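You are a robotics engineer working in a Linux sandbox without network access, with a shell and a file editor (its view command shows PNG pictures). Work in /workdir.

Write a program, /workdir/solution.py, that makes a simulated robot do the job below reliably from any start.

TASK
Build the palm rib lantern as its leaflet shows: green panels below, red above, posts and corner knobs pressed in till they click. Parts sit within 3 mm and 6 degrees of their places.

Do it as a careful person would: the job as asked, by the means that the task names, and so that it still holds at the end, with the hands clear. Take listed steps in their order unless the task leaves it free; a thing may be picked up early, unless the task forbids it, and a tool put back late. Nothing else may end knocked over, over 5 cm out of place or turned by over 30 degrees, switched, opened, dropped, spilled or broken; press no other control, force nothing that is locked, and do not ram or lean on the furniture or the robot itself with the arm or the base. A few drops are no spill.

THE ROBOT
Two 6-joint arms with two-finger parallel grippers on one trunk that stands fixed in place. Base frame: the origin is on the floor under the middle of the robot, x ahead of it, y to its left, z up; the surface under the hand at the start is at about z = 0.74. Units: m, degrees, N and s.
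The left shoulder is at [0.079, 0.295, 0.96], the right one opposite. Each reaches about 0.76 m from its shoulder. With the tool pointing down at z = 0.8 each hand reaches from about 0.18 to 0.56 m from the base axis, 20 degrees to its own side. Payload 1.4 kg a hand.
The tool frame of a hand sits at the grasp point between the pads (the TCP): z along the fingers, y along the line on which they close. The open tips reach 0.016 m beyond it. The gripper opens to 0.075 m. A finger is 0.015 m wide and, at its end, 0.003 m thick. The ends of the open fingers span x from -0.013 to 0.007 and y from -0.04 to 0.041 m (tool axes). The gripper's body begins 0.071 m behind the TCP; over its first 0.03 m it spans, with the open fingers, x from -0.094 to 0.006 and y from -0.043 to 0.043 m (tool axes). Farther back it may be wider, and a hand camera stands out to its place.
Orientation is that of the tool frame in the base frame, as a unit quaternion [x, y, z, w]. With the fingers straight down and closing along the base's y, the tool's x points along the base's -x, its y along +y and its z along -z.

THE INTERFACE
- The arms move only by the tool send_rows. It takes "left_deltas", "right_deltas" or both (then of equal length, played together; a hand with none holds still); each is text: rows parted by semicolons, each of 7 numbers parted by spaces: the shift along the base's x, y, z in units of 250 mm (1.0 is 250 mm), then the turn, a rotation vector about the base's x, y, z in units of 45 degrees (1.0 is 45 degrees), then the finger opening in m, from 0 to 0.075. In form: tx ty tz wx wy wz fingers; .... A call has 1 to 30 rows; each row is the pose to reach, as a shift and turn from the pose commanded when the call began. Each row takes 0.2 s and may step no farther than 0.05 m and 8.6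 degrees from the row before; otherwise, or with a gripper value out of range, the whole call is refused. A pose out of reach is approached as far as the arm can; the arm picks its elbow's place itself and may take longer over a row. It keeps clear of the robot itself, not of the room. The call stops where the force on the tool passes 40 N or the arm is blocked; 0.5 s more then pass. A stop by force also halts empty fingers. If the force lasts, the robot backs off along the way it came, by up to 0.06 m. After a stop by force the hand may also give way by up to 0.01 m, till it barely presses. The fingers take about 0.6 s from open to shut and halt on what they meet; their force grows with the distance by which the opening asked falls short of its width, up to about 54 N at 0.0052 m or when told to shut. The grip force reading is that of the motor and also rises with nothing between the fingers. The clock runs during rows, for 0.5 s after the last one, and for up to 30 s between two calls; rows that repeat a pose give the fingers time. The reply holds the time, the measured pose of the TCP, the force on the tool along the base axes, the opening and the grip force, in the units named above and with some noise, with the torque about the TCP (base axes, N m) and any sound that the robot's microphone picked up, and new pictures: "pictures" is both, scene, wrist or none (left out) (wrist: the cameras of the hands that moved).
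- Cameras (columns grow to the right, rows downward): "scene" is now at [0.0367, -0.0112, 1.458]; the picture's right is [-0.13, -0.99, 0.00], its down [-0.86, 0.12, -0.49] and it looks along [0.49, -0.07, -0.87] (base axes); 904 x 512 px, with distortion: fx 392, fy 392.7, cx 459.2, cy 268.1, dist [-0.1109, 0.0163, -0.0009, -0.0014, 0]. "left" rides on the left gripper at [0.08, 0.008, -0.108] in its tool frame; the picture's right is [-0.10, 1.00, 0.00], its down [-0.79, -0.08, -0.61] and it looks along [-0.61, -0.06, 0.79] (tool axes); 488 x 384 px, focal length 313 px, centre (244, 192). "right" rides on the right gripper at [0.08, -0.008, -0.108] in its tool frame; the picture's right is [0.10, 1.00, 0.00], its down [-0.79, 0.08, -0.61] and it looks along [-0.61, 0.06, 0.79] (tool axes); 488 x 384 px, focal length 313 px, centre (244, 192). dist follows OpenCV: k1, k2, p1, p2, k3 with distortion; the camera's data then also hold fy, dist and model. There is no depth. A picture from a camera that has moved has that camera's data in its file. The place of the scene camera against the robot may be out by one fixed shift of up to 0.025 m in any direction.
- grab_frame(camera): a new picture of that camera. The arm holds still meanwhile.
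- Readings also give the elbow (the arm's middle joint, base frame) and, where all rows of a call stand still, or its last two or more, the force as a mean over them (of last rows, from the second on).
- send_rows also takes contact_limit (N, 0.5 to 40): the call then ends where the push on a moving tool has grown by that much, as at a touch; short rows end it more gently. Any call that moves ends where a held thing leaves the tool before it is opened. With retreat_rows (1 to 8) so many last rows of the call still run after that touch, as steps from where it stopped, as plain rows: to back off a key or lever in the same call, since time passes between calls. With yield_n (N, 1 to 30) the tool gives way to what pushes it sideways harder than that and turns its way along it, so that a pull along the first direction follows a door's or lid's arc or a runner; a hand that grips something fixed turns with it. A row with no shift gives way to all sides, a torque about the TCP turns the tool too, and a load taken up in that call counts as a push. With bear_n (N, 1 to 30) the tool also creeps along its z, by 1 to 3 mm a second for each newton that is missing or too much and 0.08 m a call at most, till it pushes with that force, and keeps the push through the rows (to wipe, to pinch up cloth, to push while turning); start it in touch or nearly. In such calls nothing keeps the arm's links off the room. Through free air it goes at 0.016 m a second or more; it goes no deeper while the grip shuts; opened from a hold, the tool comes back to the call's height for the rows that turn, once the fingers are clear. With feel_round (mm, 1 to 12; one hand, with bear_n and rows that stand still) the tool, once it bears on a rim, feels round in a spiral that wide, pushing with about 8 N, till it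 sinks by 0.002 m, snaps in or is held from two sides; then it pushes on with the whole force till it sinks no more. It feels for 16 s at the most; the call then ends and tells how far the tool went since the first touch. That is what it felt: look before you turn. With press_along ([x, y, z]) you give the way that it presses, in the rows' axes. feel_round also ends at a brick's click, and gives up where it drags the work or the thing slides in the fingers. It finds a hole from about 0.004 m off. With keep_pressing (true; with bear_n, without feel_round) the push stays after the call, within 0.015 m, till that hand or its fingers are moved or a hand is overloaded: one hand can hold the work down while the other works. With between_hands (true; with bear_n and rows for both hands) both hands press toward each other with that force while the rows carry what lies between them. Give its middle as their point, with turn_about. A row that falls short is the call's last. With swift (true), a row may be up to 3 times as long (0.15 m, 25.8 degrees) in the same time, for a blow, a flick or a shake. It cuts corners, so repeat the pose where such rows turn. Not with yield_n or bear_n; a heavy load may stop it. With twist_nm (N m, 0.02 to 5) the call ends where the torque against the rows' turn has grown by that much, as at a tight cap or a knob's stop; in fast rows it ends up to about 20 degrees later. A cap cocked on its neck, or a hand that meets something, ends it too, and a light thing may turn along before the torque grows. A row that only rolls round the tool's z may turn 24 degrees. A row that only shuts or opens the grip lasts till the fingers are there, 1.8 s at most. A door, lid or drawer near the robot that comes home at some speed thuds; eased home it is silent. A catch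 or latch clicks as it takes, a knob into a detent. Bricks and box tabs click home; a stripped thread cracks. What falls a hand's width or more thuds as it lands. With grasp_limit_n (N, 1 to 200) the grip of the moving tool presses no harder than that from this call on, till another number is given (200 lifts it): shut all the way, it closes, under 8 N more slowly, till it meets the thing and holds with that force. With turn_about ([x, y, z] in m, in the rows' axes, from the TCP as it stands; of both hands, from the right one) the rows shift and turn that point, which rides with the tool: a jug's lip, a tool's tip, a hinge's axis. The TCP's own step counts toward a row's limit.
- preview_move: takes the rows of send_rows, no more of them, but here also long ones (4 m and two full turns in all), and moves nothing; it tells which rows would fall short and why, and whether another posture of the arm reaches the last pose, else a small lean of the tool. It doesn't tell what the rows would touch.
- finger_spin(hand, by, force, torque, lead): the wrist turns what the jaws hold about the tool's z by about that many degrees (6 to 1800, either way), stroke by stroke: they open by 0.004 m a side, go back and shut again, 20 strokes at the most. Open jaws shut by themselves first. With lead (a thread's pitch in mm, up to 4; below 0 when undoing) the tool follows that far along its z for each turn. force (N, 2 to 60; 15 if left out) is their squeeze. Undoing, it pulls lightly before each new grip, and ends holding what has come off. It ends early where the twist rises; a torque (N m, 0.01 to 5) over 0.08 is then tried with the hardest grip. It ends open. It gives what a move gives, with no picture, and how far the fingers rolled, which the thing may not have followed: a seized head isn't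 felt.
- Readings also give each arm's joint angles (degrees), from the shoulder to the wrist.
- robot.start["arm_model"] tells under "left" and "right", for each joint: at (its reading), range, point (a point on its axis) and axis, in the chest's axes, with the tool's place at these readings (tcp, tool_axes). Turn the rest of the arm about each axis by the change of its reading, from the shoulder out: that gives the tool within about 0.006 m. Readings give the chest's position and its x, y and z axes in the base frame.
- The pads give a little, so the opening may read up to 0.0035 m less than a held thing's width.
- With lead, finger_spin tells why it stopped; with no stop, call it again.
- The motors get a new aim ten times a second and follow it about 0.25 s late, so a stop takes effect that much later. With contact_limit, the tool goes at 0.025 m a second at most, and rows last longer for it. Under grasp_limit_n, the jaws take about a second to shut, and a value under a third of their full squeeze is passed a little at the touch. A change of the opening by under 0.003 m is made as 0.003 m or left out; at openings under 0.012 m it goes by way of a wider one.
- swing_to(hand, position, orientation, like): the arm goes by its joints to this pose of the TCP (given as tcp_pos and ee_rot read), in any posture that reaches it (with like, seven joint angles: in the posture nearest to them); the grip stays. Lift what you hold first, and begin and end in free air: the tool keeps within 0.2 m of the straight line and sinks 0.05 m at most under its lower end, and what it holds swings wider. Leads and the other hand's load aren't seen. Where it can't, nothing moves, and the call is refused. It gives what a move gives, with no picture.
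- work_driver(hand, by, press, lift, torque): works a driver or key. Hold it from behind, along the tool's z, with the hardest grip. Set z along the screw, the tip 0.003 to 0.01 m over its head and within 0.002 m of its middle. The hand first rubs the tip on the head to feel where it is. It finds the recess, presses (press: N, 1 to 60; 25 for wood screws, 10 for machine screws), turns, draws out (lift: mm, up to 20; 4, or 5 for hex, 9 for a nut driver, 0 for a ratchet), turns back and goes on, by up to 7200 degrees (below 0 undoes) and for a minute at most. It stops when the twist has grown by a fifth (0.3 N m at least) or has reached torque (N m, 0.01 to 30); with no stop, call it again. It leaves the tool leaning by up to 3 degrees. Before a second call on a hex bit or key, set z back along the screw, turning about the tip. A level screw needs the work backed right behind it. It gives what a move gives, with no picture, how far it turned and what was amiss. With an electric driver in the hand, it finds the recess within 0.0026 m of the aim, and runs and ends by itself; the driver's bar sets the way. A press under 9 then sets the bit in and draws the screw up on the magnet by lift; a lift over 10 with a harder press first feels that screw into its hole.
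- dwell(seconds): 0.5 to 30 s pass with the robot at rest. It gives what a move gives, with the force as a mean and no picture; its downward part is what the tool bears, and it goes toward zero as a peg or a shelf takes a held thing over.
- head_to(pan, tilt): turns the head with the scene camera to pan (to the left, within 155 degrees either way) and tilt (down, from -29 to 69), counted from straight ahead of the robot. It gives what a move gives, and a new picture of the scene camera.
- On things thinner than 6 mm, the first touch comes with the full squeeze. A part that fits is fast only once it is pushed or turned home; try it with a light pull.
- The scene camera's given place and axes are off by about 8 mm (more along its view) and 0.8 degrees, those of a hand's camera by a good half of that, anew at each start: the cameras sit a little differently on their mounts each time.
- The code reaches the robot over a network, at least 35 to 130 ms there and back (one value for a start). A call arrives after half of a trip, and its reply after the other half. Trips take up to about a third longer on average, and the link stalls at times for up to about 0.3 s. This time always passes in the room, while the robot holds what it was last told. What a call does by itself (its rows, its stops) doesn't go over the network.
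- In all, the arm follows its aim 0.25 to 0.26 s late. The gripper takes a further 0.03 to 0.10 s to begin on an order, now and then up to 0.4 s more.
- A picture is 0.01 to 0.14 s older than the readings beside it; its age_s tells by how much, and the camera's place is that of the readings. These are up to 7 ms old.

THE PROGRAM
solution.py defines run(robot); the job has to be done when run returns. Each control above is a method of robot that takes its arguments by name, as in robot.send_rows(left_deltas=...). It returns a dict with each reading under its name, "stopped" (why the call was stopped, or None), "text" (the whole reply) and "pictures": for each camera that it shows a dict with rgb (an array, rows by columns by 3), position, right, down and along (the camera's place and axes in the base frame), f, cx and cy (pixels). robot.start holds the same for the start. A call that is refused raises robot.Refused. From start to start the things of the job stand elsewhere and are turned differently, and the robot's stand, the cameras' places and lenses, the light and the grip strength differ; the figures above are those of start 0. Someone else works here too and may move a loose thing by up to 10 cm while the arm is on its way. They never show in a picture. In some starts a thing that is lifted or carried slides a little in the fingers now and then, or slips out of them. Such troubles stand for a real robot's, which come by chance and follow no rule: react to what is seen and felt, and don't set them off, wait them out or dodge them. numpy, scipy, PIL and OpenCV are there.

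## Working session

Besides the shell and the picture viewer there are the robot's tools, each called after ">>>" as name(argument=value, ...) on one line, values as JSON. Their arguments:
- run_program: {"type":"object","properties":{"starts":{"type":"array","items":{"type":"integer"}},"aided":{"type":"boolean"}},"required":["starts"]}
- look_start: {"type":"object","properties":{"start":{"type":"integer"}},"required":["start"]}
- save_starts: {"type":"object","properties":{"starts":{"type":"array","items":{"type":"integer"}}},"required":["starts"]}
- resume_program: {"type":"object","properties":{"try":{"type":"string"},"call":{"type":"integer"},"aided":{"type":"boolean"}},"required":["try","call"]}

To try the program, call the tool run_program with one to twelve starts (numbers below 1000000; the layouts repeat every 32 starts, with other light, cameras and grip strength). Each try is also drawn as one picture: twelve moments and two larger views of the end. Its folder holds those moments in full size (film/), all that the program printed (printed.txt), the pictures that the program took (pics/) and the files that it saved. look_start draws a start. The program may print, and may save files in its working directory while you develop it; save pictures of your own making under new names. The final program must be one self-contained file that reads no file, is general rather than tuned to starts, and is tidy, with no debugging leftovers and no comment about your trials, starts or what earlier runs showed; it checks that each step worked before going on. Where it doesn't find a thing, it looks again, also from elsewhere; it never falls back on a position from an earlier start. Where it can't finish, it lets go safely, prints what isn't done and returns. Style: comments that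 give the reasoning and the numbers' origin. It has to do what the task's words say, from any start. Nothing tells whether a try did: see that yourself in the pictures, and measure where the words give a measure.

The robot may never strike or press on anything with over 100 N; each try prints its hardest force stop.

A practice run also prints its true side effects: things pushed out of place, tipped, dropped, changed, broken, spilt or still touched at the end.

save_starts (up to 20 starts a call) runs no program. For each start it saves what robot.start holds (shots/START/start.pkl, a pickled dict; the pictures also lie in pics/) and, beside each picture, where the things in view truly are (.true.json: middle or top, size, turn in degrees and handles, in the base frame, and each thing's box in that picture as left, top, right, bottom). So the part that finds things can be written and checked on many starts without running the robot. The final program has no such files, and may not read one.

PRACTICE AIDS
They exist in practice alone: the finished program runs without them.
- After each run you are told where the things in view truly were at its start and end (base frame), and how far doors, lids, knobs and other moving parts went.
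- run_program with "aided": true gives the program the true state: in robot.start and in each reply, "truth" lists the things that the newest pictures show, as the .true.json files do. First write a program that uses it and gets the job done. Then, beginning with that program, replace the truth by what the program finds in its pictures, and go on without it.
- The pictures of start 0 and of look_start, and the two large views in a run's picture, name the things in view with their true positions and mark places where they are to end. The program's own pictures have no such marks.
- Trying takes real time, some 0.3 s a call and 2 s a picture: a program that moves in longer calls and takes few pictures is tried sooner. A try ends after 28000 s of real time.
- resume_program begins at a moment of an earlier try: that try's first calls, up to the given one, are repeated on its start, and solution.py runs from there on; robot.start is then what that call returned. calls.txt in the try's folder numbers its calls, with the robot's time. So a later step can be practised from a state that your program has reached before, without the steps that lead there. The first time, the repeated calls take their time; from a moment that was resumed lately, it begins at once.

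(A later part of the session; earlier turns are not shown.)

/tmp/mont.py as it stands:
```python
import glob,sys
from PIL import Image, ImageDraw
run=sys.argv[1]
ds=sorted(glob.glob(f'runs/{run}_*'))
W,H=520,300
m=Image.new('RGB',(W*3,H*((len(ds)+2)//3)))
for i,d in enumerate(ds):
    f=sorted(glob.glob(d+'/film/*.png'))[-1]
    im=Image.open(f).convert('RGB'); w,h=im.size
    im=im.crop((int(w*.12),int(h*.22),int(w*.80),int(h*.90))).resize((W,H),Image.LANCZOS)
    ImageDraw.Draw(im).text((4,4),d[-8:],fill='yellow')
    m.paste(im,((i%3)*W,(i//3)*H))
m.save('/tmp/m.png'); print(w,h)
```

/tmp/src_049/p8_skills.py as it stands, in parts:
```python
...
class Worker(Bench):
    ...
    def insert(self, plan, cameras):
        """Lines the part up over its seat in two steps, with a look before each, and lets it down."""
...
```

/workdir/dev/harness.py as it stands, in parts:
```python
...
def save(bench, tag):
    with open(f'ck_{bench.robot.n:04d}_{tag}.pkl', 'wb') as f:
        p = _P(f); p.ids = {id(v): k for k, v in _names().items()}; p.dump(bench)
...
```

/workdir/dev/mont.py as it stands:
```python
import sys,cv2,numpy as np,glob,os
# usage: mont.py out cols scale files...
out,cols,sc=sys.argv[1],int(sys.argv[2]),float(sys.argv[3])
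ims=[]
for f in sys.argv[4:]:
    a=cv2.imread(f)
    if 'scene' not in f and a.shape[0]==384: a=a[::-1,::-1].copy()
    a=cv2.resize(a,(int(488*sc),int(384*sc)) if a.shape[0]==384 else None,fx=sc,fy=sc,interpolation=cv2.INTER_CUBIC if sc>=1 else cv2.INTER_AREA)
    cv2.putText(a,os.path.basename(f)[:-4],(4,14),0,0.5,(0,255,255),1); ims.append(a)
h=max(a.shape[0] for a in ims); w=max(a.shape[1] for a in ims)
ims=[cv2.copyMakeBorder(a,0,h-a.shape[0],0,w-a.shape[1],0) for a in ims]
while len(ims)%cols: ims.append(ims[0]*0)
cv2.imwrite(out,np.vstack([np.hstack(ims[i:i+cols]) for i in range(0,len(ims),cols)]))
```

View /tmp/m.png

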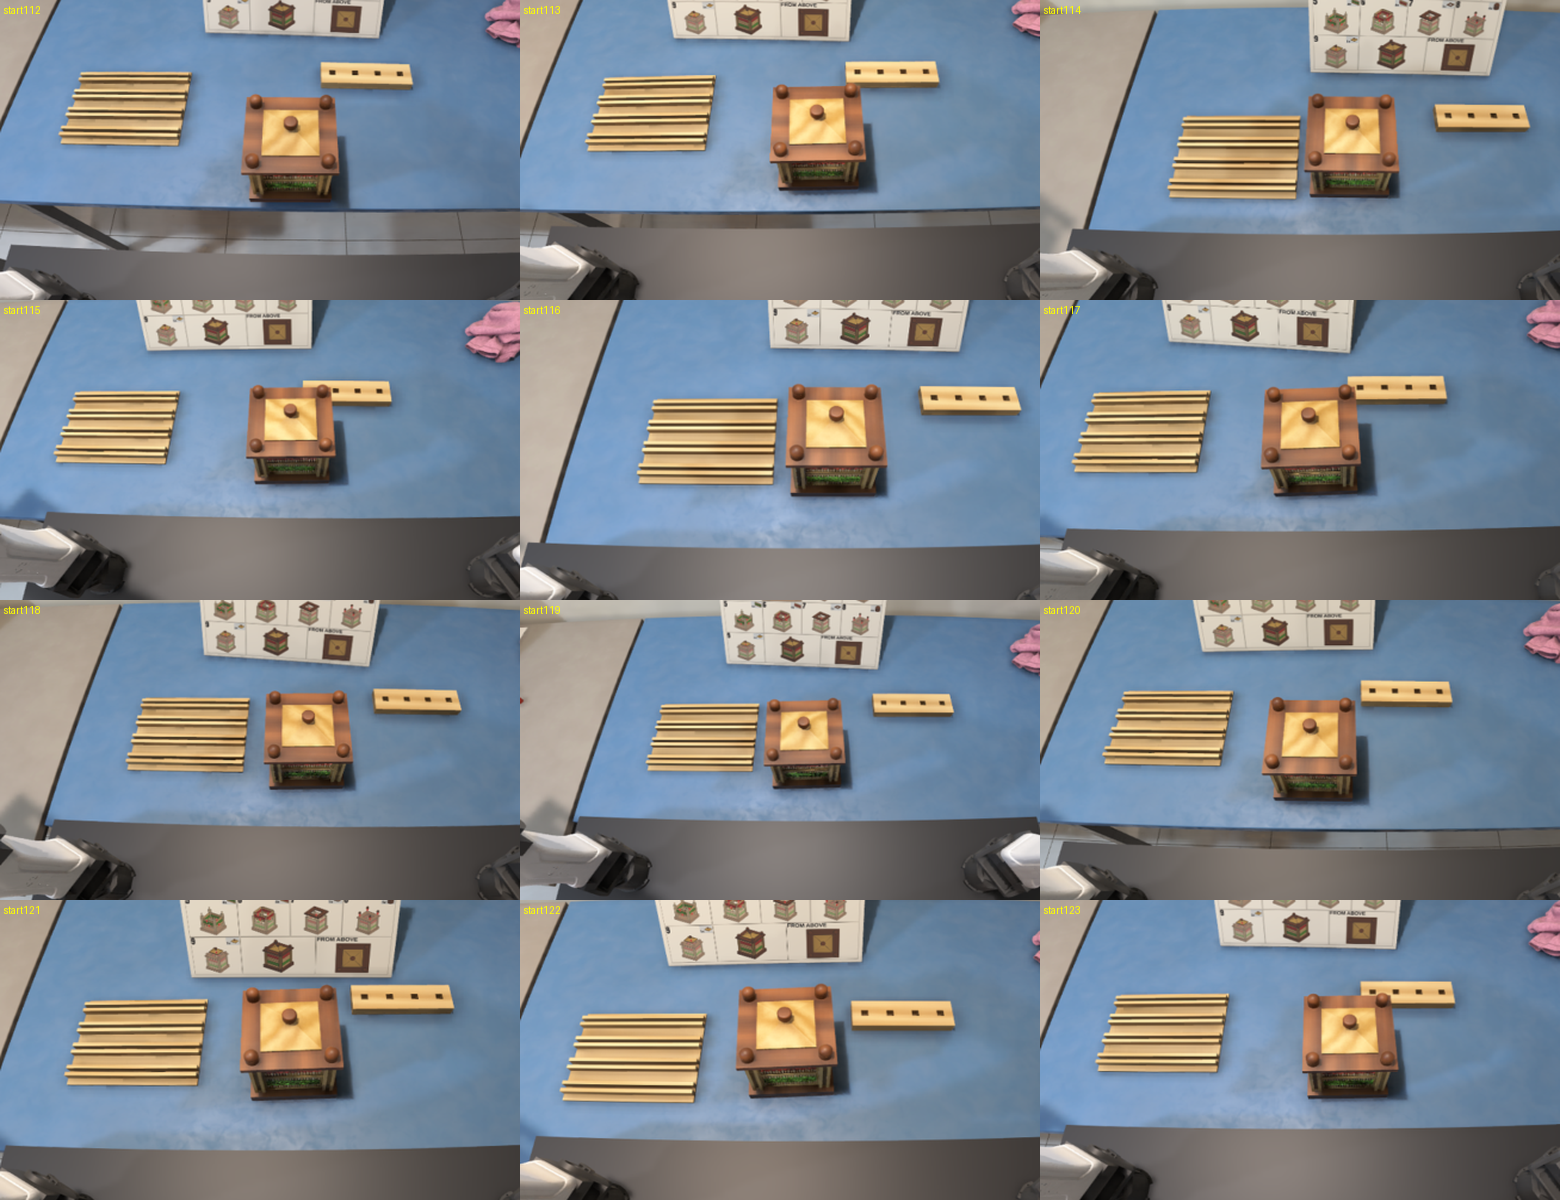

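```bash
cd /workdir && for s in 112 113 116 117 121 122; do echo "== $s"; grep -n dwell runs/049_start$s/calls.txt | tr '\n' ';'; echo; done; ls runs/049_start122/pics | grep scene.png | tr '\n' ' '; cat runs/049_start122/pics/001_scene.json 2>/dev/null | head -c 600; echo; awk '$2>1600 && $2<1900' runs/049_start122/calls.txt | tr '\n' ';'
```

```text
== 112
375:375 1070.6 s dwell;774:774 2382.2 s dwell;
== 113
317:317 924.7 s dwell;668:668 2004.5 s dwell;690:690 2052.8 s dwell;
== 116
342:342 981.4 s dwell;449:449 1323.0 s dwell;530:530 1568.7 s dwell;615:615 1818.5 s dwell;644:644 1897.3 s dwell;666:666 1944.0 s dwell;
== 117
627:627 1927.4 s dwell;
== 121
372:372 1061.2 s dwell;701:701 2084.4 s dwell;756:756 2229.1 s dwell;
== 122
339:339 980.8 s dwell;
000_scene.png 004_scene.png 005_scene.png 057_scene.png 058_scene.png 083_scene.png 107_scene.png 126_scene.png 127_scene.png 163_scene.png 164_scene.png 200_scene.png 201_scene.png 237_scene.png 275_scene.png 311_scene.png 349_scene.png 350_scene.png 389_scene.png 425_scene.png 461_scene.png 497_scene.png 498_scene.png 534_scene.png 568_scene.png 601_scene.png 637_scene.png 638_scene.png 652_scene.png 688_scene.png 689_scene.png 720_scene.png 750_scene.png 780_scene.png 811_scene.png 812_scene.png 829_scene.png 863_scene.png 
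540 1602.8 s send_rows;541 1609.2 s send_rows;542 1615.4 s send_rows;543 1617.8 s send_rows;544 1619.0 s send_rows;545 1620.2 s send_rows;546 1622.2 s send_rows;547 1622.3 s grab_frame;548 1622.5 s grab_frame;549 1626.9 s send_rows;550 1633.3 s send_rows;551 1633.5 s grab_frame;552 1640.3 s send_rows;553 1640.4 s grab_frame;554 1642.8 s send_rows;555 1642.9 s grab_frame;556 1644.6 s send_rows;557 1644.7 s grab_frame;558 1651.3 s send_rows;559 1652.5 s send_rows;560 1654.9 s send_rows;561 1659.8 s send_rows;562 1665.2 s send_rows;563 1665.3 s grab_frame;564 1665.4 s grab_frame;565 1673.8 s send_rows;566 1673.9 s grab_frame;567 1674.1 s grab_frame;568 1682.4 s send_rows;569 1688.8 s send_rows;570 1695.2 s send_rows;571 1699.2 s send_rows;572 1703.7 s send_rows;573 1708.0 s send_rows;574 1712.4 s send_rows;575 1718.8 s send_rows;576 1725.0 s send_rows;577 1727.4 s send_rows;578 1728.6 s send_rows;579 1729.8 s send_rows;580 1732.1 s send_rows;581 1732.2 s grab_frame;582 1732.3 s grab_frame;583 1737.4 s send_rows;584 1744.0 s send_rows;585 1745.2 s send_rows;586 1745.3 s grab_frame;587 1745.7 s grab_frame;588 1749.5 s send_rows;589 1749.7 s grab_frame;590 1752.1 s send_rows;591 1752.2 s grab_frame;592 1754.0 s send_rows;593 1754.2 s grab_frame;594 1760.6 s send_rows;595 1762.3 s send_rows;596 1764.6 s send_rows;597 1765.8 s send_rows;598 1767.9 s send_rows;599 1768.7 s swing_to;600 1772.3 s send_rows;601 1772.4 s grab_frame;602 1777.5 s send_rows;603 1777.6 s grab_frame;604 1780.0 s send_rows;605 1780.1 s grab_frame;606 1782.0 s send_rows;607 1782.1 s grab_frame;608 1788.6 s send_rows;609 1790.3 s send_rows;610 1796.1 s send_rows;611 1802.2 s send_rows;612 1803.4 s swing_to;613 1809.2 s send_rows;614 1809.3 s grab_frame;615 1809.5 s grab_frame;616 1816.1 s send_rows;617 1822.5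 s send_rows;618 1828.9 s send_rows;619 1829.0 s grab_frame;620 1829.2 s grab_frame;621 1835.9 s send_rows;622 1842.3 s send_rows;623 1848.7 s send_rows;624 1855.1 s send_rows;625 1859.2 s send_rows;626 1863.2 s send_rows;627 1867.0 s send_rows;628 1869.4 s send_rows;629 1870.6 s send_rows;630 1871.8 s send_rows;631 1874.0 s send_rows;632 1874.2 s grab_frame;633 1874.3 s grab_frame;634 1880.4 s send_rows;635 1887.0 s send_rows;636 1887.1 s grab_frame;637 1887.4 s grab_frame;638 1893.4 s send_rows;639 1893.5 s grab_frame;640 1895.9 s send_rows;641 1896.0 s grab_frame;642 1897.6 s send_rows;643 1897.7 s grab_frame;
```

```bash
cd /workdir && cat > /tmp/tro.py <<'E'
import glob,sys,os
from PIL import Image, ImageDraw
def pics(s):
    d=f'runs/049_start{s}'
    calls=[l.split() for l in open(d+'/calls.txt')]
    shots=[(int(c[0]),float(c[1])) for c in calls if c[3] in('grab_frame','head_to')]
    fs=[f for f in sorted(glob.glob(d+'/pics/*.png')) if not os.path.basename(f).startswith('000')]
    assert len(fs)==len(shots),(len(fs),len(shots))
    return list(zip(shots,fs))
def show(items,cols,W=390,H=260):
    m=Image.new('RGB',(W*cols,H*((len(items)+cols-1)//cols)))
    for i,(lab,f) in enumerate(items):
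        im=Image.open(f).convert('RGB')
        if 'scene' in f: im=im.crop((150,110,750,450))
        im=im.resize((W,H),Image.LANCZOS); ImageDraw.Draw(im).text((4,4),lab,fill='yellow')
        m.paste(im,((i%cols)*W,(i//cols)*H))
    m.save('/tmp/m.png')
if __name__=='__main__':
    p=pics(122)
    sel=[x for x in p if 586<=x[0][0]<=615 and x[0][0] in (587,593,601,607)]
    sc=[x for x in p if 'scene' in x[1]][-3:]
    i=p.index(sc[1])
    sel+= [sc[1-0-1+0]] if False else []
    j=p.index(sc[-1]); k=p.index(sc[-2])
    sel+=[p[k],p[j-1],p[j],p[j+3]]
    show([(f'{c} {t}s',f) for (c,t),f in sel],4)
E
python3 /tmp/tro.py
```

```text
Traceback (most recent call last):
  File "/tmp/tro.py", line 25, in <module>
    sel+=[p[k],p[j-1],p[j],p[j+3]]
                           ~^^^^^
IndexError: list index out of range
```

View /tmp/m.png

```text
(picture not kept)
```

```bash
cd /workdir && python3 - <<'E'
import sys; sys.path.insert(0,'/tmp')
from tro import *
p=pics(122)
sel=[x for x in p if x[0][0] in (587,593,601,607)]
sc=[i for i,x in enumerate(p) if 'scene' in x[1]]
print([p[i][0] for i in sc[-5:]])
a,b=sc[-3],sc[-2]
sel+=[p[a],p[b-1],p[b],p[b+3]]
show([(f'{c} {t}s',f) for (c,t),f in sel],4)
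E
awk '$2>2240 && $2<2310' runs/049_start122/calls.txt | tr '\n' ';'
```

```text
[(728, 2153.8), (759, 2245.8), (760, 2246.0), (777, 2282.9), (811, 2385.3)]
757 2244.4 s send_rows;758 2245.7 s send_rows;759 2245.8 s grab_frame;760 2246.0 s grab_frame;761 2252.9 s send_rows;762 2254.6 s send_rows;763 2254.7 s grab_frame;764 2257.0 s send_rows;765 2257.1 s grab_frame;766 2259.0 s send_rows;767 2259.1 s grab_frame;768 2265.6 s send_rows;769 2266.8 s send_rows;770 2268.6 s send_rows;771 2271.5 s send_rows;772 2272.5 s send_rows;773 2274.5 s send_rows;774 2275.3 s swing_to;775 2282.0 s send_rows;776 2282.8 s send_rows;777 2282.9 s grab_frame;778 2285.4 s swing_to;779 2289.6 s send_rows;780 2289.7 s grab_frame;781 2292.0 s send_rows;782 2292.1 s grab_frame;783 2293.8 s send_rows;784 2293.9 s grab_frame;785 2300.4 s send_rows;786 2302.0 s send_rows;787 2303.8 s send_rows;
```

View /tmp/m.png

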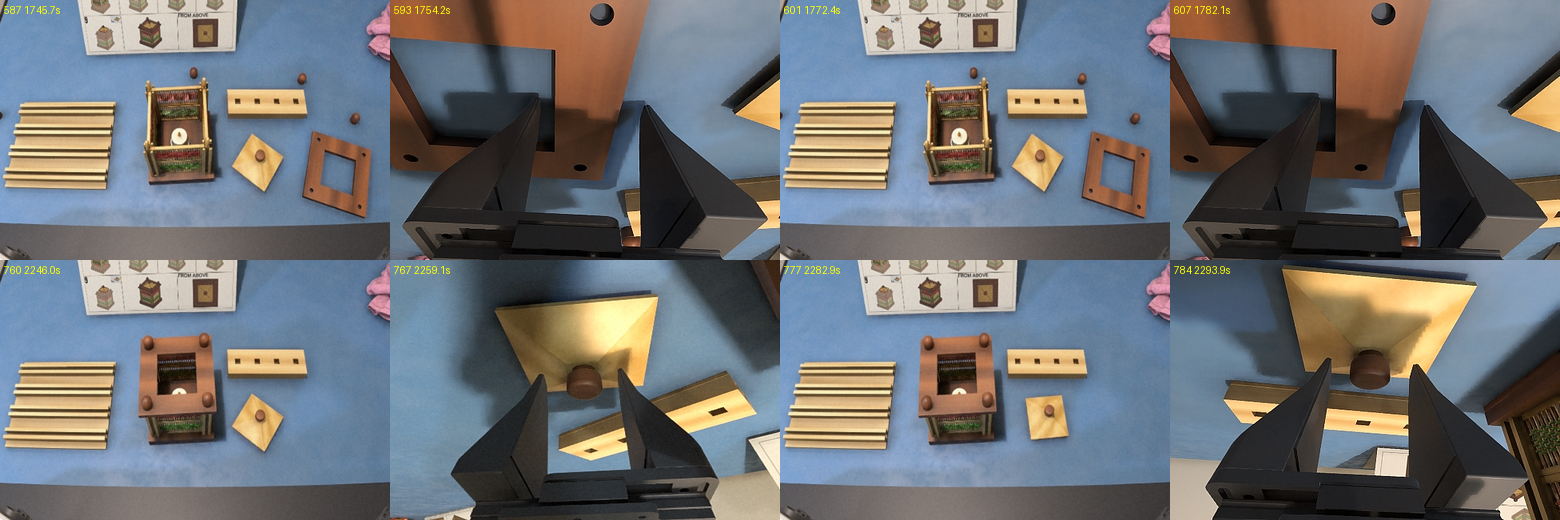

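```bash
cd /workdir && python3 - <<'E'
import sys; sys.path.insert(0,'/tmp')
from tro import *
items=[]
for s,c in ((112,774),(113,668),(116,644),(117,627),(121,701)):
    p=pics(s)
    before=[x for x in p if x[0][0]<c and 'scene' in x[1]][-1]
    at=[x for x in p if x[0][0]>c][0]
    after=[x for x in p if x[0][0]>c and 'scene' in x[1]][0]
    items+=[(f'{s}: {k} {t}s',f) for (k,t),f in (before,at,after)]
show(items,3,500,283)
E
```

```text
(no output)
```

View /tmp/m.png

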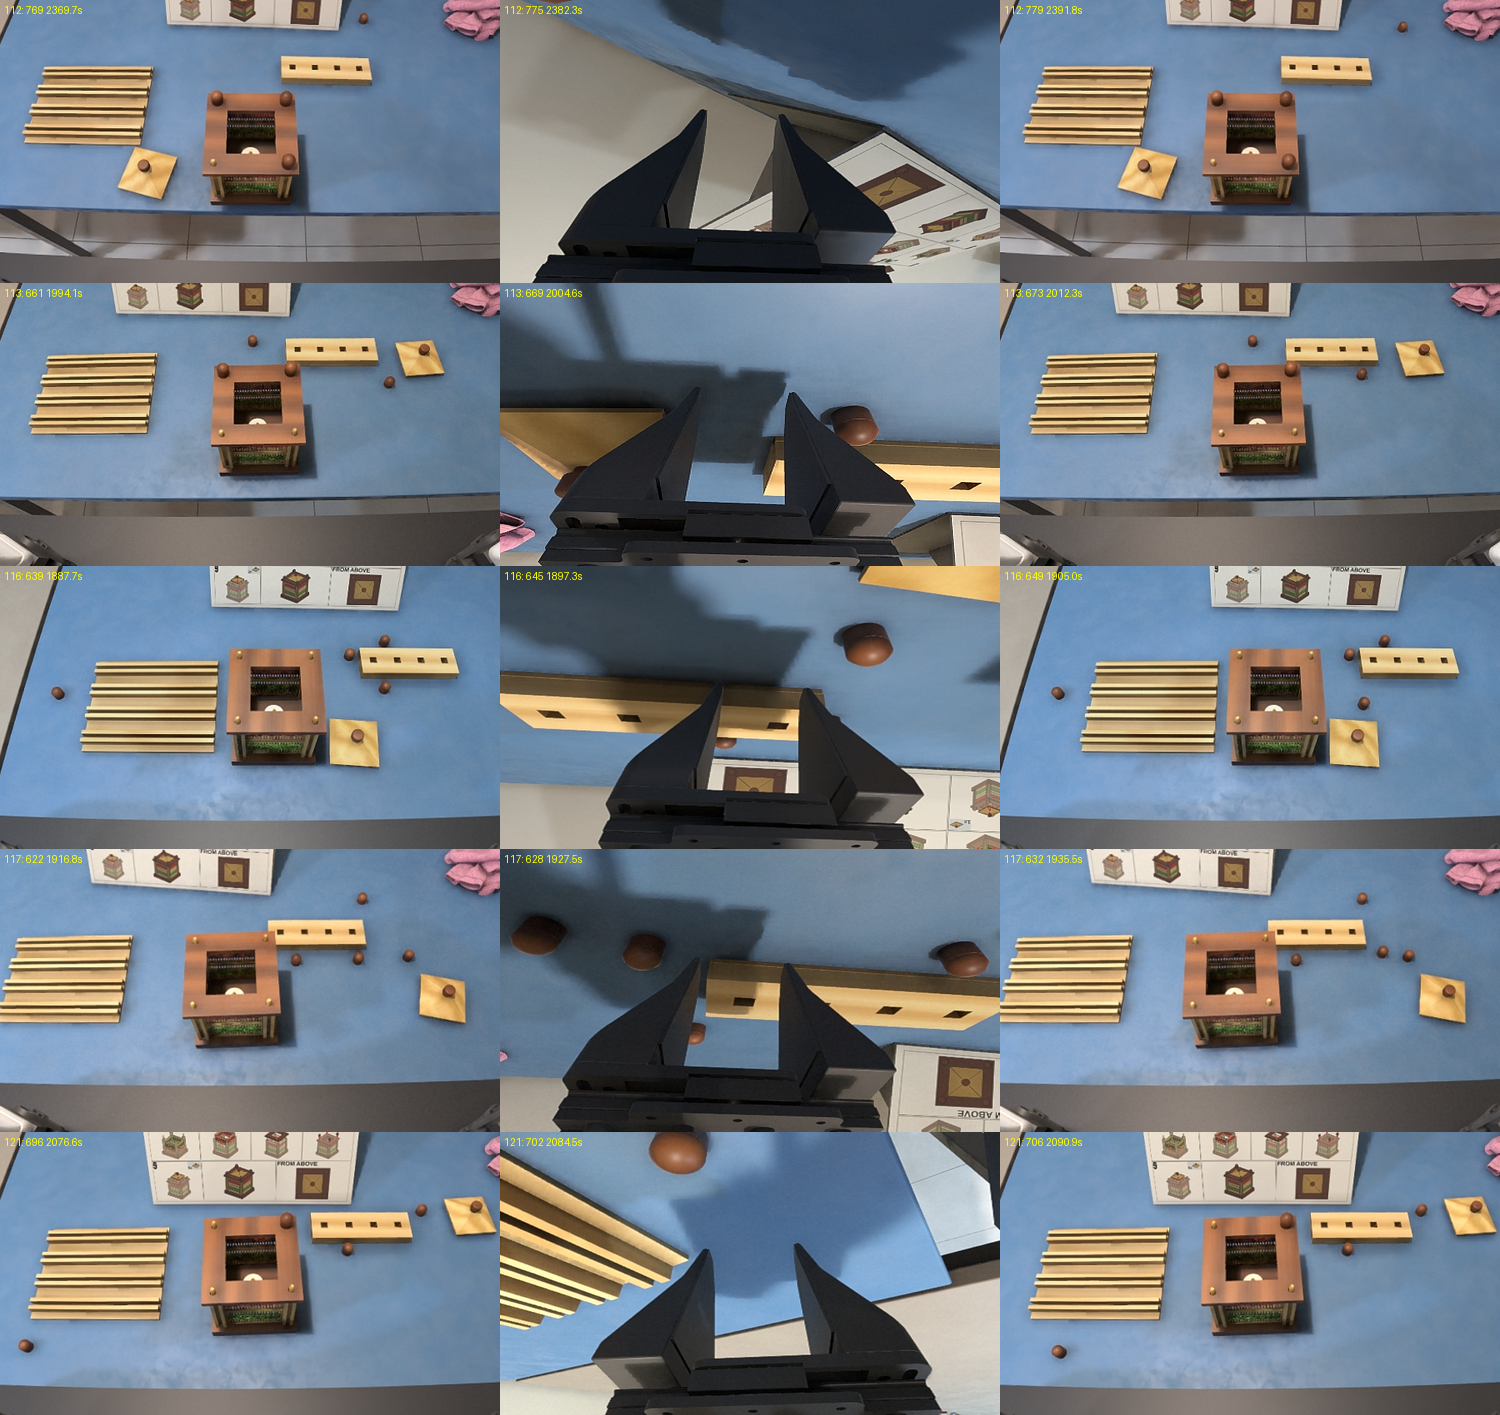

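>>> run_program(starts=[124,125,126,127,128,129,130,131,132,133], aided=false)

```text
start 124: the program ran to its end; ended at 2501 s after 842 calls; force stops 0; side effects: none; picture: runs/050_start124/film.png
truly, at the start (base frame, m): lantern base middle [0.563, 0.157, 0.752], turned -91.0 degrees; candle cup middle [0.438, 0.2, 0.751], turned -23.0 degrees; battery candle middle [0.372, 0.414, 0.771], turned -118.0 degrees; green woven panel middle [0.435, 0.469, 0.776], turned -90.0 degrees; green woven panel middle [0.485, 0.341, 0.776], turned -90.0 degrees; green woven panel middle [0.585, 0.469, 0.776], turned -90.0 degrees; green woven panel middle [0.535, 0.341, 0.776], turned -90.0 degrees; red woven panel middle [0.485, 0.469, 0.776], turned -90.0 degrees; red woven panel middle [0.435, 0.341, 0.776], turned -90.0 degrees; red woven panel middle [0.535, 0.469, 0.776], turned -90.0 degrees; red woven panel middle [0.585, 0.341, 0.776], turned -90.0 degrees; top frame middle [0.472, -0.244, 0.745], turned -109.0 degrees; lantern roof middle [0.376, 0.049, 0.765], turned 35.0 degrees; grooved post middle [0.6, -0.035, 0.829], turned -90.0 degrees; corner knob middle [0.524, -0.017, 0.752], turned 0.0 degrees; grooved post middle [0.6, -0.085, 0.829], turned -90.0 degrees
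truly, at the end (base frame, m): lantern base middle [0.362, 0.023, 0.752], turned -91.0 degrees; green woven panel middle [0.304, 0.024, 0.794], turned 89.0 degrees; green woven panel middle [0.363, 0.082, 0.794], turned 179.0 degrees; red woven panel middle [0.364, 0.082, 0.854], turned 179.0 degrees; red woven panel middle [0.304, 0.024, 0.854], turned 89.0 degrees; top frame middle [0.363, 0.024, 0.891], turned -1.0 degrees; lantern roof middle [0.362, 0.024, 0.913], turned 89.0 degrees; grooved post middle [0.305, 0.082, 0.829], turned -90.0 degrees; corner knob middle [0.419, -0.036, 0.908], turned -14.0 degrees; grooved post middle [0.303, -0.034, 0.829], turned -1.0 degrees; corner knob middle [0.303, -0.034, 0.908], turned 162.0 degrees; corner knob middle [0.305, 0.082, 0.908], turned 157.0 degrees; grooved post middle [0.421, 0.08, 0.829], turned -91.0 degrees; corner knob middle [0.421, 0.08, 0.908], turned -97.0 degrees
The lantern is built.

start 125: the program ran to its end; ended at 2492 s after 791 calls; force stops 0; side effects: none; picture: runs/050_start125/film.png
truly, at the start (base frame, m): lantern base middle [0.365, 0.039, 0.752], turned 99.0 degrees; candle cup middle [0.501, 0.061, 0.751], turned 45.0 degrees; battery candle middle [0.235, 0.262, 0.771], turned -35.0 degrees; green woven panel middle [0.285, 0.419, 0.776], turned -90.0 degrees; green woven panel middle [0.335, 0.291, 0.776], turned -90.0 degrees; green woven panel middle [0.435, 0.419, 0.776], turned -90.0 degrees; green woven panel middle [0.385, 0.291, 0.776], turned -90.0 degrees; red woven panel middle [0.335, 0.419, 0.776], turned -90.0 degrees; red woven panel middle [0.285, 0.291, 0.776], turned -90.0 degrees; red woven panel middle [0.385, 0.419, 0.776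], turned -90.0 degrees; red woven panel middle [0.435, 0.291, 0.776], turned -90.0 degrees; top frame middle [0.303, -0.333, 0.745], turned -115.0 degrees; lantern roof middle [0.204, -0.089, 0.765], turned 172.0 degrees; grooved post middle [0.45, -0.085, 0.829], turned -90.0 degrees; corner knob middle [0.273, -0.176, 0.752], turned -163.0 degrees; grooved post middle [0.45, -0.135, 0.829], turned -90.0 degrees
truly, at the end (base frame, m): lantern base middle [0.364, 0.049, 0.752], turned 91.0 degrees; green woven panel middle [0.306, 0.049, 0.794], turned -89.0 degrees; green woven panel middle [0.363, 0.107, 0.794], turned 1.0 degrees; red woven panel middle [0.306, 0.048, 0.854], turned -89.0 degrees; red woven panel middle [0.363, 0.108, 0.854], turned 1.0 degrees; top frame middle [0.364, 0.049, 0.891], turned 1.0 degrees; lantern roof middle [0.364, 0.049, 0.913], turned -89.0 degrees; corner knob middle [0.421, 0.108, 0.908], turned -132.0 degrees; grooved post middle [0.421, 0.108, 0.829], turned -89.0 degrees; corner knob middle [0.307, -0.01, 0.908], turned 124.0 degrees; grooved post middle [0.307, -0.01, 0.829], turned 1.0 degrees; corner knob middle [0.305, 0.106, 0.908], turned 114.0 degrees; grooved post middle [0.305, 0.106, 0.829], turned 1.0 degrees; corner knob middle [0.423, -0.008, 0.908], turned 123.0 degrees
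Trouble: the base is not where it was.
The lantern is built.

start 126: the program ran to its end; ended at 2287 s after 752 calls; force stops 0; side effects: none; picture: runs/050_start126/film.png
truly, at the start (base frame, m): lantern base middle [0.523, 0.068, 0.752], turned 78.0 degrees; candle cup middle [0.319, 0.341, 0.751], turned 100.0 degrees; battery candle middle [0.266, 0.219, 0.771], turned 152.0 degrees; green woven panel middle [0.385, 0.369, 0.776], turned -90.0 degrees; green woven panel middle [0.435, 0.241, 0.776], turned -90.0 degrees; green woven panel middle [0.535, 0.369, 0.776], turned -90.0 degrees; green woven panel middle [0.485, 0.241, 0.776], turned -90.0 degrees; red woven panel middle [0.435, 0.369, 0.776], turned -90.0 degrees; red woven panel middle [0.385, 0.241, 0.776], turned -90.0 degrees; red woven panel middle [0.485, 0.369, 0.776], turned -90.0 degrees; red woven panel middle [0.535, 0.241, 0.776], turned -90.0 degrees; top frame middle [0.364, -0.33, 0.745], turned -53.0 degrees; lantern roof middle [0.329, -0.012, 0.765], turned -121.0 degrees; grooved post middle [0.55, -0.135, 0.829], turned -90.0 degrees; corner knob middle [0.455, -0.083, 0.752], turned 152.0 degrees; grooved post middle [0.55, -0.185, 0.829], turned -90.0 degrees
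truly, at the end (base frame, m): lantern base middle [0.332, 0.014, 0.752], turned 90.0 degrees; battery candle middle [0.332, 0.015, 0.791], turned 152.0 degrees; green woven panel middle [0.391, 0.014, 0.794], turned -90.0 degrees; green woven panel middle [0.274, 0.014, 0.794], turned 90.0 degrees; green woven panel middle [0.332, -0.044, 0.794], turned 0.0 degrees; red woven panel middle [0.333, 0.073, 0.854], turned 180.0 degrees; red woven panel middle [0.391, 0.013, 0.854], turned -90.0 degrees; red woven panel middle [0.275, 0.015, 0.854], turned 90.0 degrees; top frame middle [0.332, 0.015, 0.891], turned 0.0 degrees; lantern roof middle [0.332, 0.014, 0.913], turned -91.0 degrees; corner knob middle [0.274, -0.043, 0.908], turned -177.0 degrees; grooved post middle [0.391, 0.072, 0.829], turned -1.0 degrees; corner knob middle [0.39, -0.044, 0.908], turned 150.0 degrees; grooved post middle [0.274, -0.043, 0.829], turned 0.0 degrees; corner knob middle [0.391, 0.072, 0.908], turned -159.0 degrees; grooved post middle [0.275, 0.073, 0.829], turned 0.0 degrees
The lantern is built.

start 127: the program ran to its end; ended at 2360 s after 800 calls; force stops 0; side effects: none; picture: runs/050_start127/film.png
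truly, at the start (base frame, m): lantern base middle [0.415, 0.088, 0.752], turned -85.0 degrees; candle cup middle [0.27, 0.084, 0.751], turned -37.0 degrees; battery candle middle [0.266, -0.124, 0.771], turned 95.0 degrees; green woven panel middle [0.335, 0.369, 0.776], turned -90.0 degrees; green woven panel middle [0.385, 0.241, 0.776], turned -90.0 degrees; green woven panel middle [0.485, 0.369, 0.776], turned -90.0 degrees; green woven panel middle [0.435, 0.241, 0.776], turned -90.0 degrees; red woven panel middle [0.385, 0.369, 0.776], turned -90.0 degrees; red woven panel middle [0.335, 0.241, 0.776], turned -90.0 degrees; red woven panel middle [0.435, 0.369, 0.776], turned -90.0 degrees; red woven panel middle [0.485, 0.241, 0.776], turned -90.0 degrees; top frame middle [0.358, -0.304, 0.745], turned 85.0 degrees; lantern roof middle [0.366, -0.095, 0.765], turned 178.0 degrees; grooved post middle [0.5, -0.135, 0.829], turned -90.0 degrees; corner knob middle [0.47, -0.069, 0.752], turned -113.0 degrees; grooved post middle [0.5, -0.185, 0.829], turned -90.0 degrees
truly, at the end (base frame, m): lantern base middle [0.349, 0.005, 0.752], turned -93.0 degrees; green woven panel middle [0.351, 0.064, 0.794], turned 177.0 degrees; green woven panel middle [0.29, 0.009, 0.794], turned 87.0 degrees; red woven panel middle [0.291, 0.009, 0.854], turned 87.0 degrees; red woven panel middle [0.352, 0.063, 0.854], turned -3.0 degrees; top frame middle [0.348, 0.005, 0.891], turned 177.0 degrees; lantern roof middle [0.348, 0.005, 0.913], turned -93.0 degrees; corner knob middle [0.288, -0.049, 0.908], turned -83.0 degrees; grooved post middle [0.41, 0.06, 0.829], turned -93.0 degrees; corner knob middle [0.294, 0.066, 0.908], turned -126.0 degrees; grooved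 post middle [0.288, -0.049, 0.829], turned -3.0 degrees; corner knob middle [0.41, 0.06, 0.908], turned 165.0 degrees; grooved post middle [0.294, 0.066, 0.829], turned -3.0 degrees; corner knob middle [0.404, -0.055, 0.908], turned 140.0 degrees
The lantern is built.

start 128: the program ran to its end; ended at 2265 s after 756 calls; force stops 0; side effects: none; picture: runs/050_start128/film.png
truly, at the start (base frame, m): lantern base middle [0.534, 0.07, 0.752], turned 92.0 degrees; candle cup middle [0.294, 0.237, 0.751], turned 137.0 degrees; battery candle middle [0.288, 0.161, 0.771], turned -117.0 degrees; green woven panel middle [0.385, 0.419, 0.776], turned -90.0 degrees; green woven panel middle [0.435, 0.291, 0.776], turned -90.0 degrees; green woven panel middle [0.535, 0.419, 0.776], turned -90.0 degrees; green woven panel middle [0.485, 0.291, 0.776], turned -90.0 degrees; red woven panel middle [0.435, 0.419, 0.776], turned -90.0 degrees; red woven panel middle [0.385, 0.291, 0.776], turned -90.0 degrees; red woven panel middle [0.485, 0.419, 0.776], turned -90.0 degrees; red woven panel middle [0.535, 0.291, 0.776], turned -90.0 degrees; top frame middle [0.416, -0.385, 0.745], turned -151.0 degrees; lantern roof middle [0.38, -0.051, 0.765], turned -97.0 degrees; grooved post middle [0.55, -0.085, 0.829], turned -90.0 degrees; corner knob middle [0.324, -0.148, 0.752], turned -127.0 degrees; grooved post middle [0.55, -0.135, 0.829], turned -90.0 degrees
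truly, at the end (base frame, m): lantern base middle [0.352, 0.004, 0.752], turned 92.0 degrees; green woven panel middle [0.294, 0.001, 0.794], turned 92.0 degrees; green woven panel middle [0.35, 0.062, 0.794], turned 2.0 degrees; red woven panel middle [0.349, 0.062, 0.854], turned -177.0 degrees; red woven panel middle [0.295, 0.001, 0.854], turned -88.0 degrees; top frame middle [0.352, 0.005, 0.891], turned -88.0 degrees; lantern roof middle [0.351, 0.005, 0.913], turned -88.0 degrees; corner knob middle [0.413, -0.051, 0.908], turned -95.0 degrees; grooved post middle [0.408, 0.065, 0.829], turned -88.0 degrees; corner knob middle [0.297, -0.056, 0.908], turned -143.0 degrees; grooved post middle [0.297, -0.056, 0.829], turned 2.0 degrees; corner knob middle [0.408, 0.065, 0.908], turned -88.0 degrees; grooved post middle [0.292, 0.06, 0.829], turned 1.0 degrees; corner knob middle [0.292, 0.06, 0.908], turned 3.0 degrees
Trouble: the cup is not where it was.
The lantern is built.

start 129: the program ran to its end; ended at 2447 s after 799 calls; force stops 0; side effects: none; picture: runs/050_start129/film.png
truly, at the start (base frame, m): lantern base middle [0.471, -0.003, 0.752], turned 2.0 degrees; candle cup middle [0.6, -0.004, 0.751], turned -91.0 degrees; battery candle middle [0.6, 0.168, 0.771], turned -26.0 degrees; green woven panel middle [0.385, 0.369, 0.776], turned -90.0 degrees; green woven panel middle [0.435, 0.241, 0.776], turned -90.0 degrees; green woven panel middle [0.535, 0.369, 0.776], turned -90.0 degrees; green woven panel middle [0.485, 0.241, 0.776], turned -90.0 degrees; red woven panel middle [0.435, 0.369, 0.776], turned -90.0 degrees; red woven panel middle [0.385, 0.241, 0.776], turned -90.0 degrees; red woven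 panel middle [0.485, 0.369, 0.776], turned -90.0 degrees; red woven panel middle [0.535, 0.241, 0.776], turned -90.0 degrees; top frame middle [0.397, -0.416, 0.745], turned -146.0 degrees; lantern roof middle [0.312, -0.077, 0.765], turned -34.0 degrees; grooved post middle [0.55, -0.135, 0.829], turned -90.0 degrees; corner knob middle [0.328, 0.027, 0.752], turned -73.0 degrees; grooved post middle [0.55, -0.185, 0.829], turned -90.0 degrees
truly, at the end (base frame, m): lantern base middle [0.347, 0.001, 0.752], turned 0.0 degrees; battery candle middle [0.349, 0.002, 0.791], turned -69.0 degrees; green woven panel middle [0.347, 0.059, 0.794], turned -180.0 degrees; green woven panel middle [0.289, 0.001, 0.794], turned 90.0 degrees; green woven panel middle [0.348, -0.057, 0.794], turned 0.0 degrees; red woven panel middle [0.347, -0.057, 0.854], turned -180.0 degrees; red woven panel middle [0.289, 0.001, 0.854], turned 90.0 degrees; red woven panel middle [0.348, 0.059, 0.854], turned 0.0 degrees; top frame middle [0.347, 0.001, 0.891], turned 0.0 degrees; lantern roof middle [0.347, 0.002, 0.913], turned -90.0 degrees; corner knob middle [0.405, 0.059, 0.908], turned -71.0 degrees; grooved post middle [0.405, 0.06, 0.829], turned -89.0 degrees; corner knob middle [0.289, -0.057, 0.908], turned -72.0 degrees; grooved post middle [0.289, -0.057, 0.829], turned -90.0 degrees; corner knob middle [0.289, 0.059, 0.908], turned 64.0 degrees; grooved post middle [0.289, 0.059, 0.829], turned 0.0 degrees
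The lantern is built.

start 130: the program ran to its end; ended at 2468 s after 796 calls; force stops 0; side effects: none; picture: runs/050_start130/film.png
truly, at the start (base frame, m): lantern base middle [0.561, 0.137, 0.752], turned -172.0 degrees; candle cup middle [0.381, 0.231, 0.751], turned 104.0 degrees; battery candle middle [0.517, -0.238, 0.771], turned 69.0 degrees; green woven panel middle [0.435, 0.419, 0.776], turned -90.0 degrees; green woven panel middle [0.485, 0.291, 0.776], turned -90.0 degrees; green woven panel middle [0.585, 0.419, 0.776], turned -90.0 degrees; green woven panel middle [0.535, 0.291, 0.776], turned -90.0 degrees; red woven panel middle [0.485, 0.419, 0.776], turned -90.0 degrees; red woven panel middle [0.435, 0.291, 0.776], turned -90.0 degrees; red woven panel middle [0.535, 0.419, 0.776], turned -90.0 degrees; red woven panel middle [0.585, 0.291, 0.776], turned -90.0 degrees; top frame middle [0.394, -0.188, 0.745], turned 174.0 degrees; lantern roof middle [0.57, -0.331, 0.765], turned -78.0 degrees; grooved post middle [0.6, -0.085, 0.829], turned -90.0 degrees; corner knob middle [0.513, -0.111, 0.752], turned 40.0 degrees; grooved post middle [0.6, -0.135, 0.829], turned -90.0 degrees
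truly, at the end (base frame, m): lantern base middle [0.357, 0.004, 0.752], turned -180.0 degrees; green woven panel middle [0.357, -0.054, 0.794], turned 0.0 degrees; green woven panel middle [0.298, 0.004, 0.794], turned 90.0 degrees; red woven panel middle [0.415, 0.004, 0.854], turned 90.0 degrees; red woven panel middle [0.357, -0.054, 0.854], turned 0.0 degrees; red woven panel middle [0.357, 0.062, 0.854], turned 180.0 degrees; red woven panel middle [0.299, 0.004, 0.854], turned -90.0 degrees; top frame middle [0.356, 0.004, 0.891], turned -90.0 degrees; lantern roof middle [0.357, 0.005, 0.913], turned -90.0 degrees; grooved post middle [0.299, 0.062, 0.829], turned -89.0 degrees; corner knob middle [0.415, -0.054, 0.908], turned 42.0 degrees; grooved post middle [0.415, 0.062, 0.829], turned -90.0 degrees; corner knob middle [0.299, 0.062, 0.908], turned -41.0 degrees; grooved post middle [0.299, -0.054, 0.829], turned -89.0 degrees; corner knob middle [0.415, 0.062, 0.908], turned 51.0 degrees; grooved post middle [0.415, -0.054, 0.829], turned -90.0 degrees
The lantern is built.

start 131: the program ran to its end; ended at 2594 s after 853 calls; force stops 0; side effects: none; picture: runs/050_start131/film.png
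truly, at the start (base frame, m): lantern base middle [0.491, 0.18, 0.752], turned -90.0 degrees; candle cup middle [0.641, 0.194, 0.751], turned -81.0 degrees; battery candle middle [0.368, 0.188, 0.771], turned 141.0 degrees; green woven panel middle [0.435, 0.469, 0.776], turned -90.0 degrees; green woven panel middle [0.485, 0.341, 0.776], turned -90.0 degrees; green woven panel middle [0.585, 0.469, 0.776], turned -90.0 degrees; green woven panel middle [0.535, 0.341, 0.776], turned -90.0 degrees; red woven panel middle [0.485, 0.469, 0.776], turned -90.0 degrees; red woven panel middle [0.435, 0.341, 0.776], turned -90.0 degrees; red woven panel middle [0.535, 0.469, 0.776], turned -90.0 degrees; red woven panel middle [0.585, 0.341, 0.776], turned -90.0 degrees; top frame middle [0.385, -0.206, 0.745], turned -77.0 degrees; lantern roof middle [0.371, -0.036, 0.765], turned -82.0 degrees; grooved post middle [0.6, -0.035, 0.829], turned -90.0 degrees; corner knob middle [0.549, -0.028, 0.752], turned 155.0 degrees; grooved post middle [0.6, -0.085, 0.829], turned -90.0 degrees
truly, at the end (base frame, m): lantern base middle [0.356, 0.005, 0.752], turned -90.0 degrees; green woven panel middle [0.299, 0.005, 0.794], turned 90.0 degrees; green woven panel middle [0.357, 0.062, 0.794], turned 179.0 degrees; red woven panel middle [0.357, 0.062, 0.854], turned 179.0 degrees; red woven panel middle [0.298, 0.005, 0.854], turned 90.0 degrees; top frame middle [0.356, 0.005, 0.891], turned -90.0 degrees; lantern roof middle [0.356, 0.005, 0.913], turned 0.0 degrees; grooved post middle [0.299, 0.063, 0.829], turned 179.0 degrees; corner knob middle [0.299, 0.063, 0.908], turned -175.0 degrees; grooved post middle [0.298, -0.053, 0.829], turned -1.0 degrees; corner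 knob middle [0.298, -0.053, 0.908], turned 116.0 degrees; corner knob middle [0.414, -0.054, 0.908], turned 172.0 degrees; grooved post middle [0.415, 0.062, 0.829], turned -90.0 degrees; corner knob middle [0.415, 0.062, 0.908], turned -127.0 degrees
Trouble: the top frame is not where it was.
The lantern is built.

start 132: the program ran to its end; ended at 2524 s after 857 calls; force stops 0; side effects: none; picture: runs/050_start132/film.png
truly, at the start (base frame, m): lantern base middle [0.569, 0.162, 0.752], turned -109.0 degrees; candle cup middle [0.353, 0.392, 0.751], turned 122.0 degrees; battery candle middle [0.362, 0.318, 0.771], turned -32.0 degrees; green woven panel middle [0.435, 0.469, 0.776], turned -90.0 degrees; green woven panel middle [0.485, 0.341, 0.776], turned -90.0 degrees; green woven panel middle [0.585, 0.469, 0.776], turned -90.0 degrees; green woven panel middle [0.535, 0.341, 0.776], turned -90.0 degrees; red woven panel middle [0.485, 0.469, 0.776], turned -90.0 degrees; red woven panel middle [0.435, 0.341, 0.776], turned -90.0 degrees; red woven panel middle [0.535, 0.469, 0.776], turned -90.0 degrees; red woven panel middle [0.585, 0.341, 0.776], turned -90.0 degrees; top frame middle [0.426, -0.299, 0.745], turned 20.0 degrees; lantern roof middle [0.383, 0.113, 0.765], turned 137.0 degrees; grooved post middle [0.6, -0.035, 0.829], turned -90.0 degrees; corner knob middle [0.31, -0.037, 0.752], turned 113.0 degrees; grooved post middle [0.6, -0.085, 0.829], turned -90.0 degrees
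truly, at the end (base frame, m): lantern base middle [0.359, 0.006, 0.752], turned -89.0 degrees; battery candle middle [0.359, 0.007, 0.791], turned -77.0 degrees; green woven panel middle [0.361, -0.052, 0.794], turned -179.0 degrees; green woven panel middle [0.301, 0.006, 0.794], turned 91.0 degrees; green woven panel middle [0.358, 0.064, 0.794], turned -179.0 degrees; red woven panel middle [0.36, -0.051, 0.854], turned -179.0 degrees; red woven panel middle [0.359, 0.064, 0.854], turned -179.0 degrees; red woven panel middle [0.301, 0.005, 0.854], turned 91.0 degrees; top frame middle [0.359, 0.007, 0.891], turned 91.0 degrees; lantern roof middle [0.359, 0.006, 0.913], turned 91.0 degrees; grooved post middle [0.3, 0.063, 0.829], turned -89.0 degrees; corner knob middle [0.418, -0.05, 0.908], turned 97.0 degrees; grooved post middle [0.416, 0.065, 0.829], turned -89.0 degrees; corner knob middle [0.3, 0.063, 0.908], turned -130.0 degrees; grooved post middle [0.302, -0.053, 0.829], turned -88.0 degrees; corner knob middle [0.416, 0.065, 0.908], turned 34.0 degrees
The lantern is built.

start 133: the program ran to its end; ended at 2378 s after 788 calls; force stops 0; side effects: none; picture: runs/050_start133/film.png
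truly, at the start (base frame, m): lantern base middle [0.447, -0.006, 0.752], turned -89.0 degrees; candle cup middle [0.237, 0.328, 0.751], turned 85.0 degrees; battery candle middle [0.419, -0.12, 0.771], turned -2.0 degrees; green woven panel middle [0.335, 0.319, 0.776], turned -90.0 degrees; green woven panel middle [0.385, 0.191, 0.776], turned -90.0 degrees; green woven panel middle [0.485, 0.319, 0.776], turned -90.0 degrees; green woven panel middle [0.435, 0.191, 0.776], turned -90.0 degrees; red woven panel middle [0.385, 0.319, 0.776], turned -90.0 degrees; red woven panel middle [0.335, 0.191, 0.776], turned -90.0 degrees; red woven panel middle [0.435, 0.319, 0.776], turned -90.0 degrees; red woven panel middle [0.485, 0.191, 0.776], turned -90.0 degrees; top frame middle [0.318, -0.424, 0.745], turned 17.0 degrees; lantern roof middle [0.283, -0.066, 0.765], turned -44.0 degrees; grooved post middle [0.5, -0.185, 0.829], turned -90.0 degrees; corner knob middle [0.541, -0.456, 0.752], turned -150.0 degrees; grooved post middle [0.5, -0.235, 0.829], turned -90.0 degrees
truly, at the end (base frame, m): lantern base middle [0.334, 0.007, 0.752], turned -91.0 degrees; green woven panel middle [0.335, 0.065, 0.794], turned 179.0 degrees; green woven panel middle [0.276, 0.008, 0.794], turned 89.0 degrees; green woven panel middle [0.334, -0.051, 0.794], turned -1.0 degrees; red woven panel middle [0.335, 0.066, 0.854], turned 179.0 degrees; red woven panel middle [0.277, 0.008, 0.854], turned 89.0 degrees; top frame middle [0.334, 0.007, 0.891], turned 89.0 degrees; lantern roof middle [0.335, 0.007, 0.913], turned -1.0 degrees; corner knob middle [0.392, -0.052, 0.908], turned -105.0 degrees; grooved post middle [0.393, 0.064, 0.829], turned -1.0 degrees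; corner knob middle [0.276, -0.05, 0.908], turned -140.0 degrees; grooved post middle [0.276, -0.05, 0.829], turned -1.0 degrees; corner knob middle [0.277, 0.066, 0.908], turned -96.0 degrees; grooved post middle [0.277, 0.066, 0.829], turned -1.0 degrees; corner knob middle [0.393, 0.064, 0.908], turned 21.0 degrees
The lantern is built.
```

```bash
cd /workdir && md5sum solution.py runs/049_start112/solution.py runs/050_start133/solution.py && ls runs | tail -12 && python3 /tmp/mont.py 050 && for s in 125 128 131; do echo "== $s"; grep dwell runs/050_start$s/calls.txt | tr '\n' ';'; echo; done
```

```text
543c07c9aa3766781c78197c4f8e8a29  solution.py
543c07c9aa3766781c78197c4f8e8a29  runs/049_start112/solution.py
543c07c9aa3766781c78197c4f8e8a29  runs/050_start133/solution.py
049_start122
049_start123
050_start124
050_start125
050_start126
050_start127
050_start128
050_start129
050_start130
050_start131
050_start132
050_start133
640 400
== 125
48 155.0 s dwell;311 950.0 s dwell;
== 128
85 240.8 s dwell;651 1964.2 s dwell;
== 131
90 234.2 s dwell;293 800.8 s dwell;328 915.0 s dwell;653 1977.8 s dwell;
```

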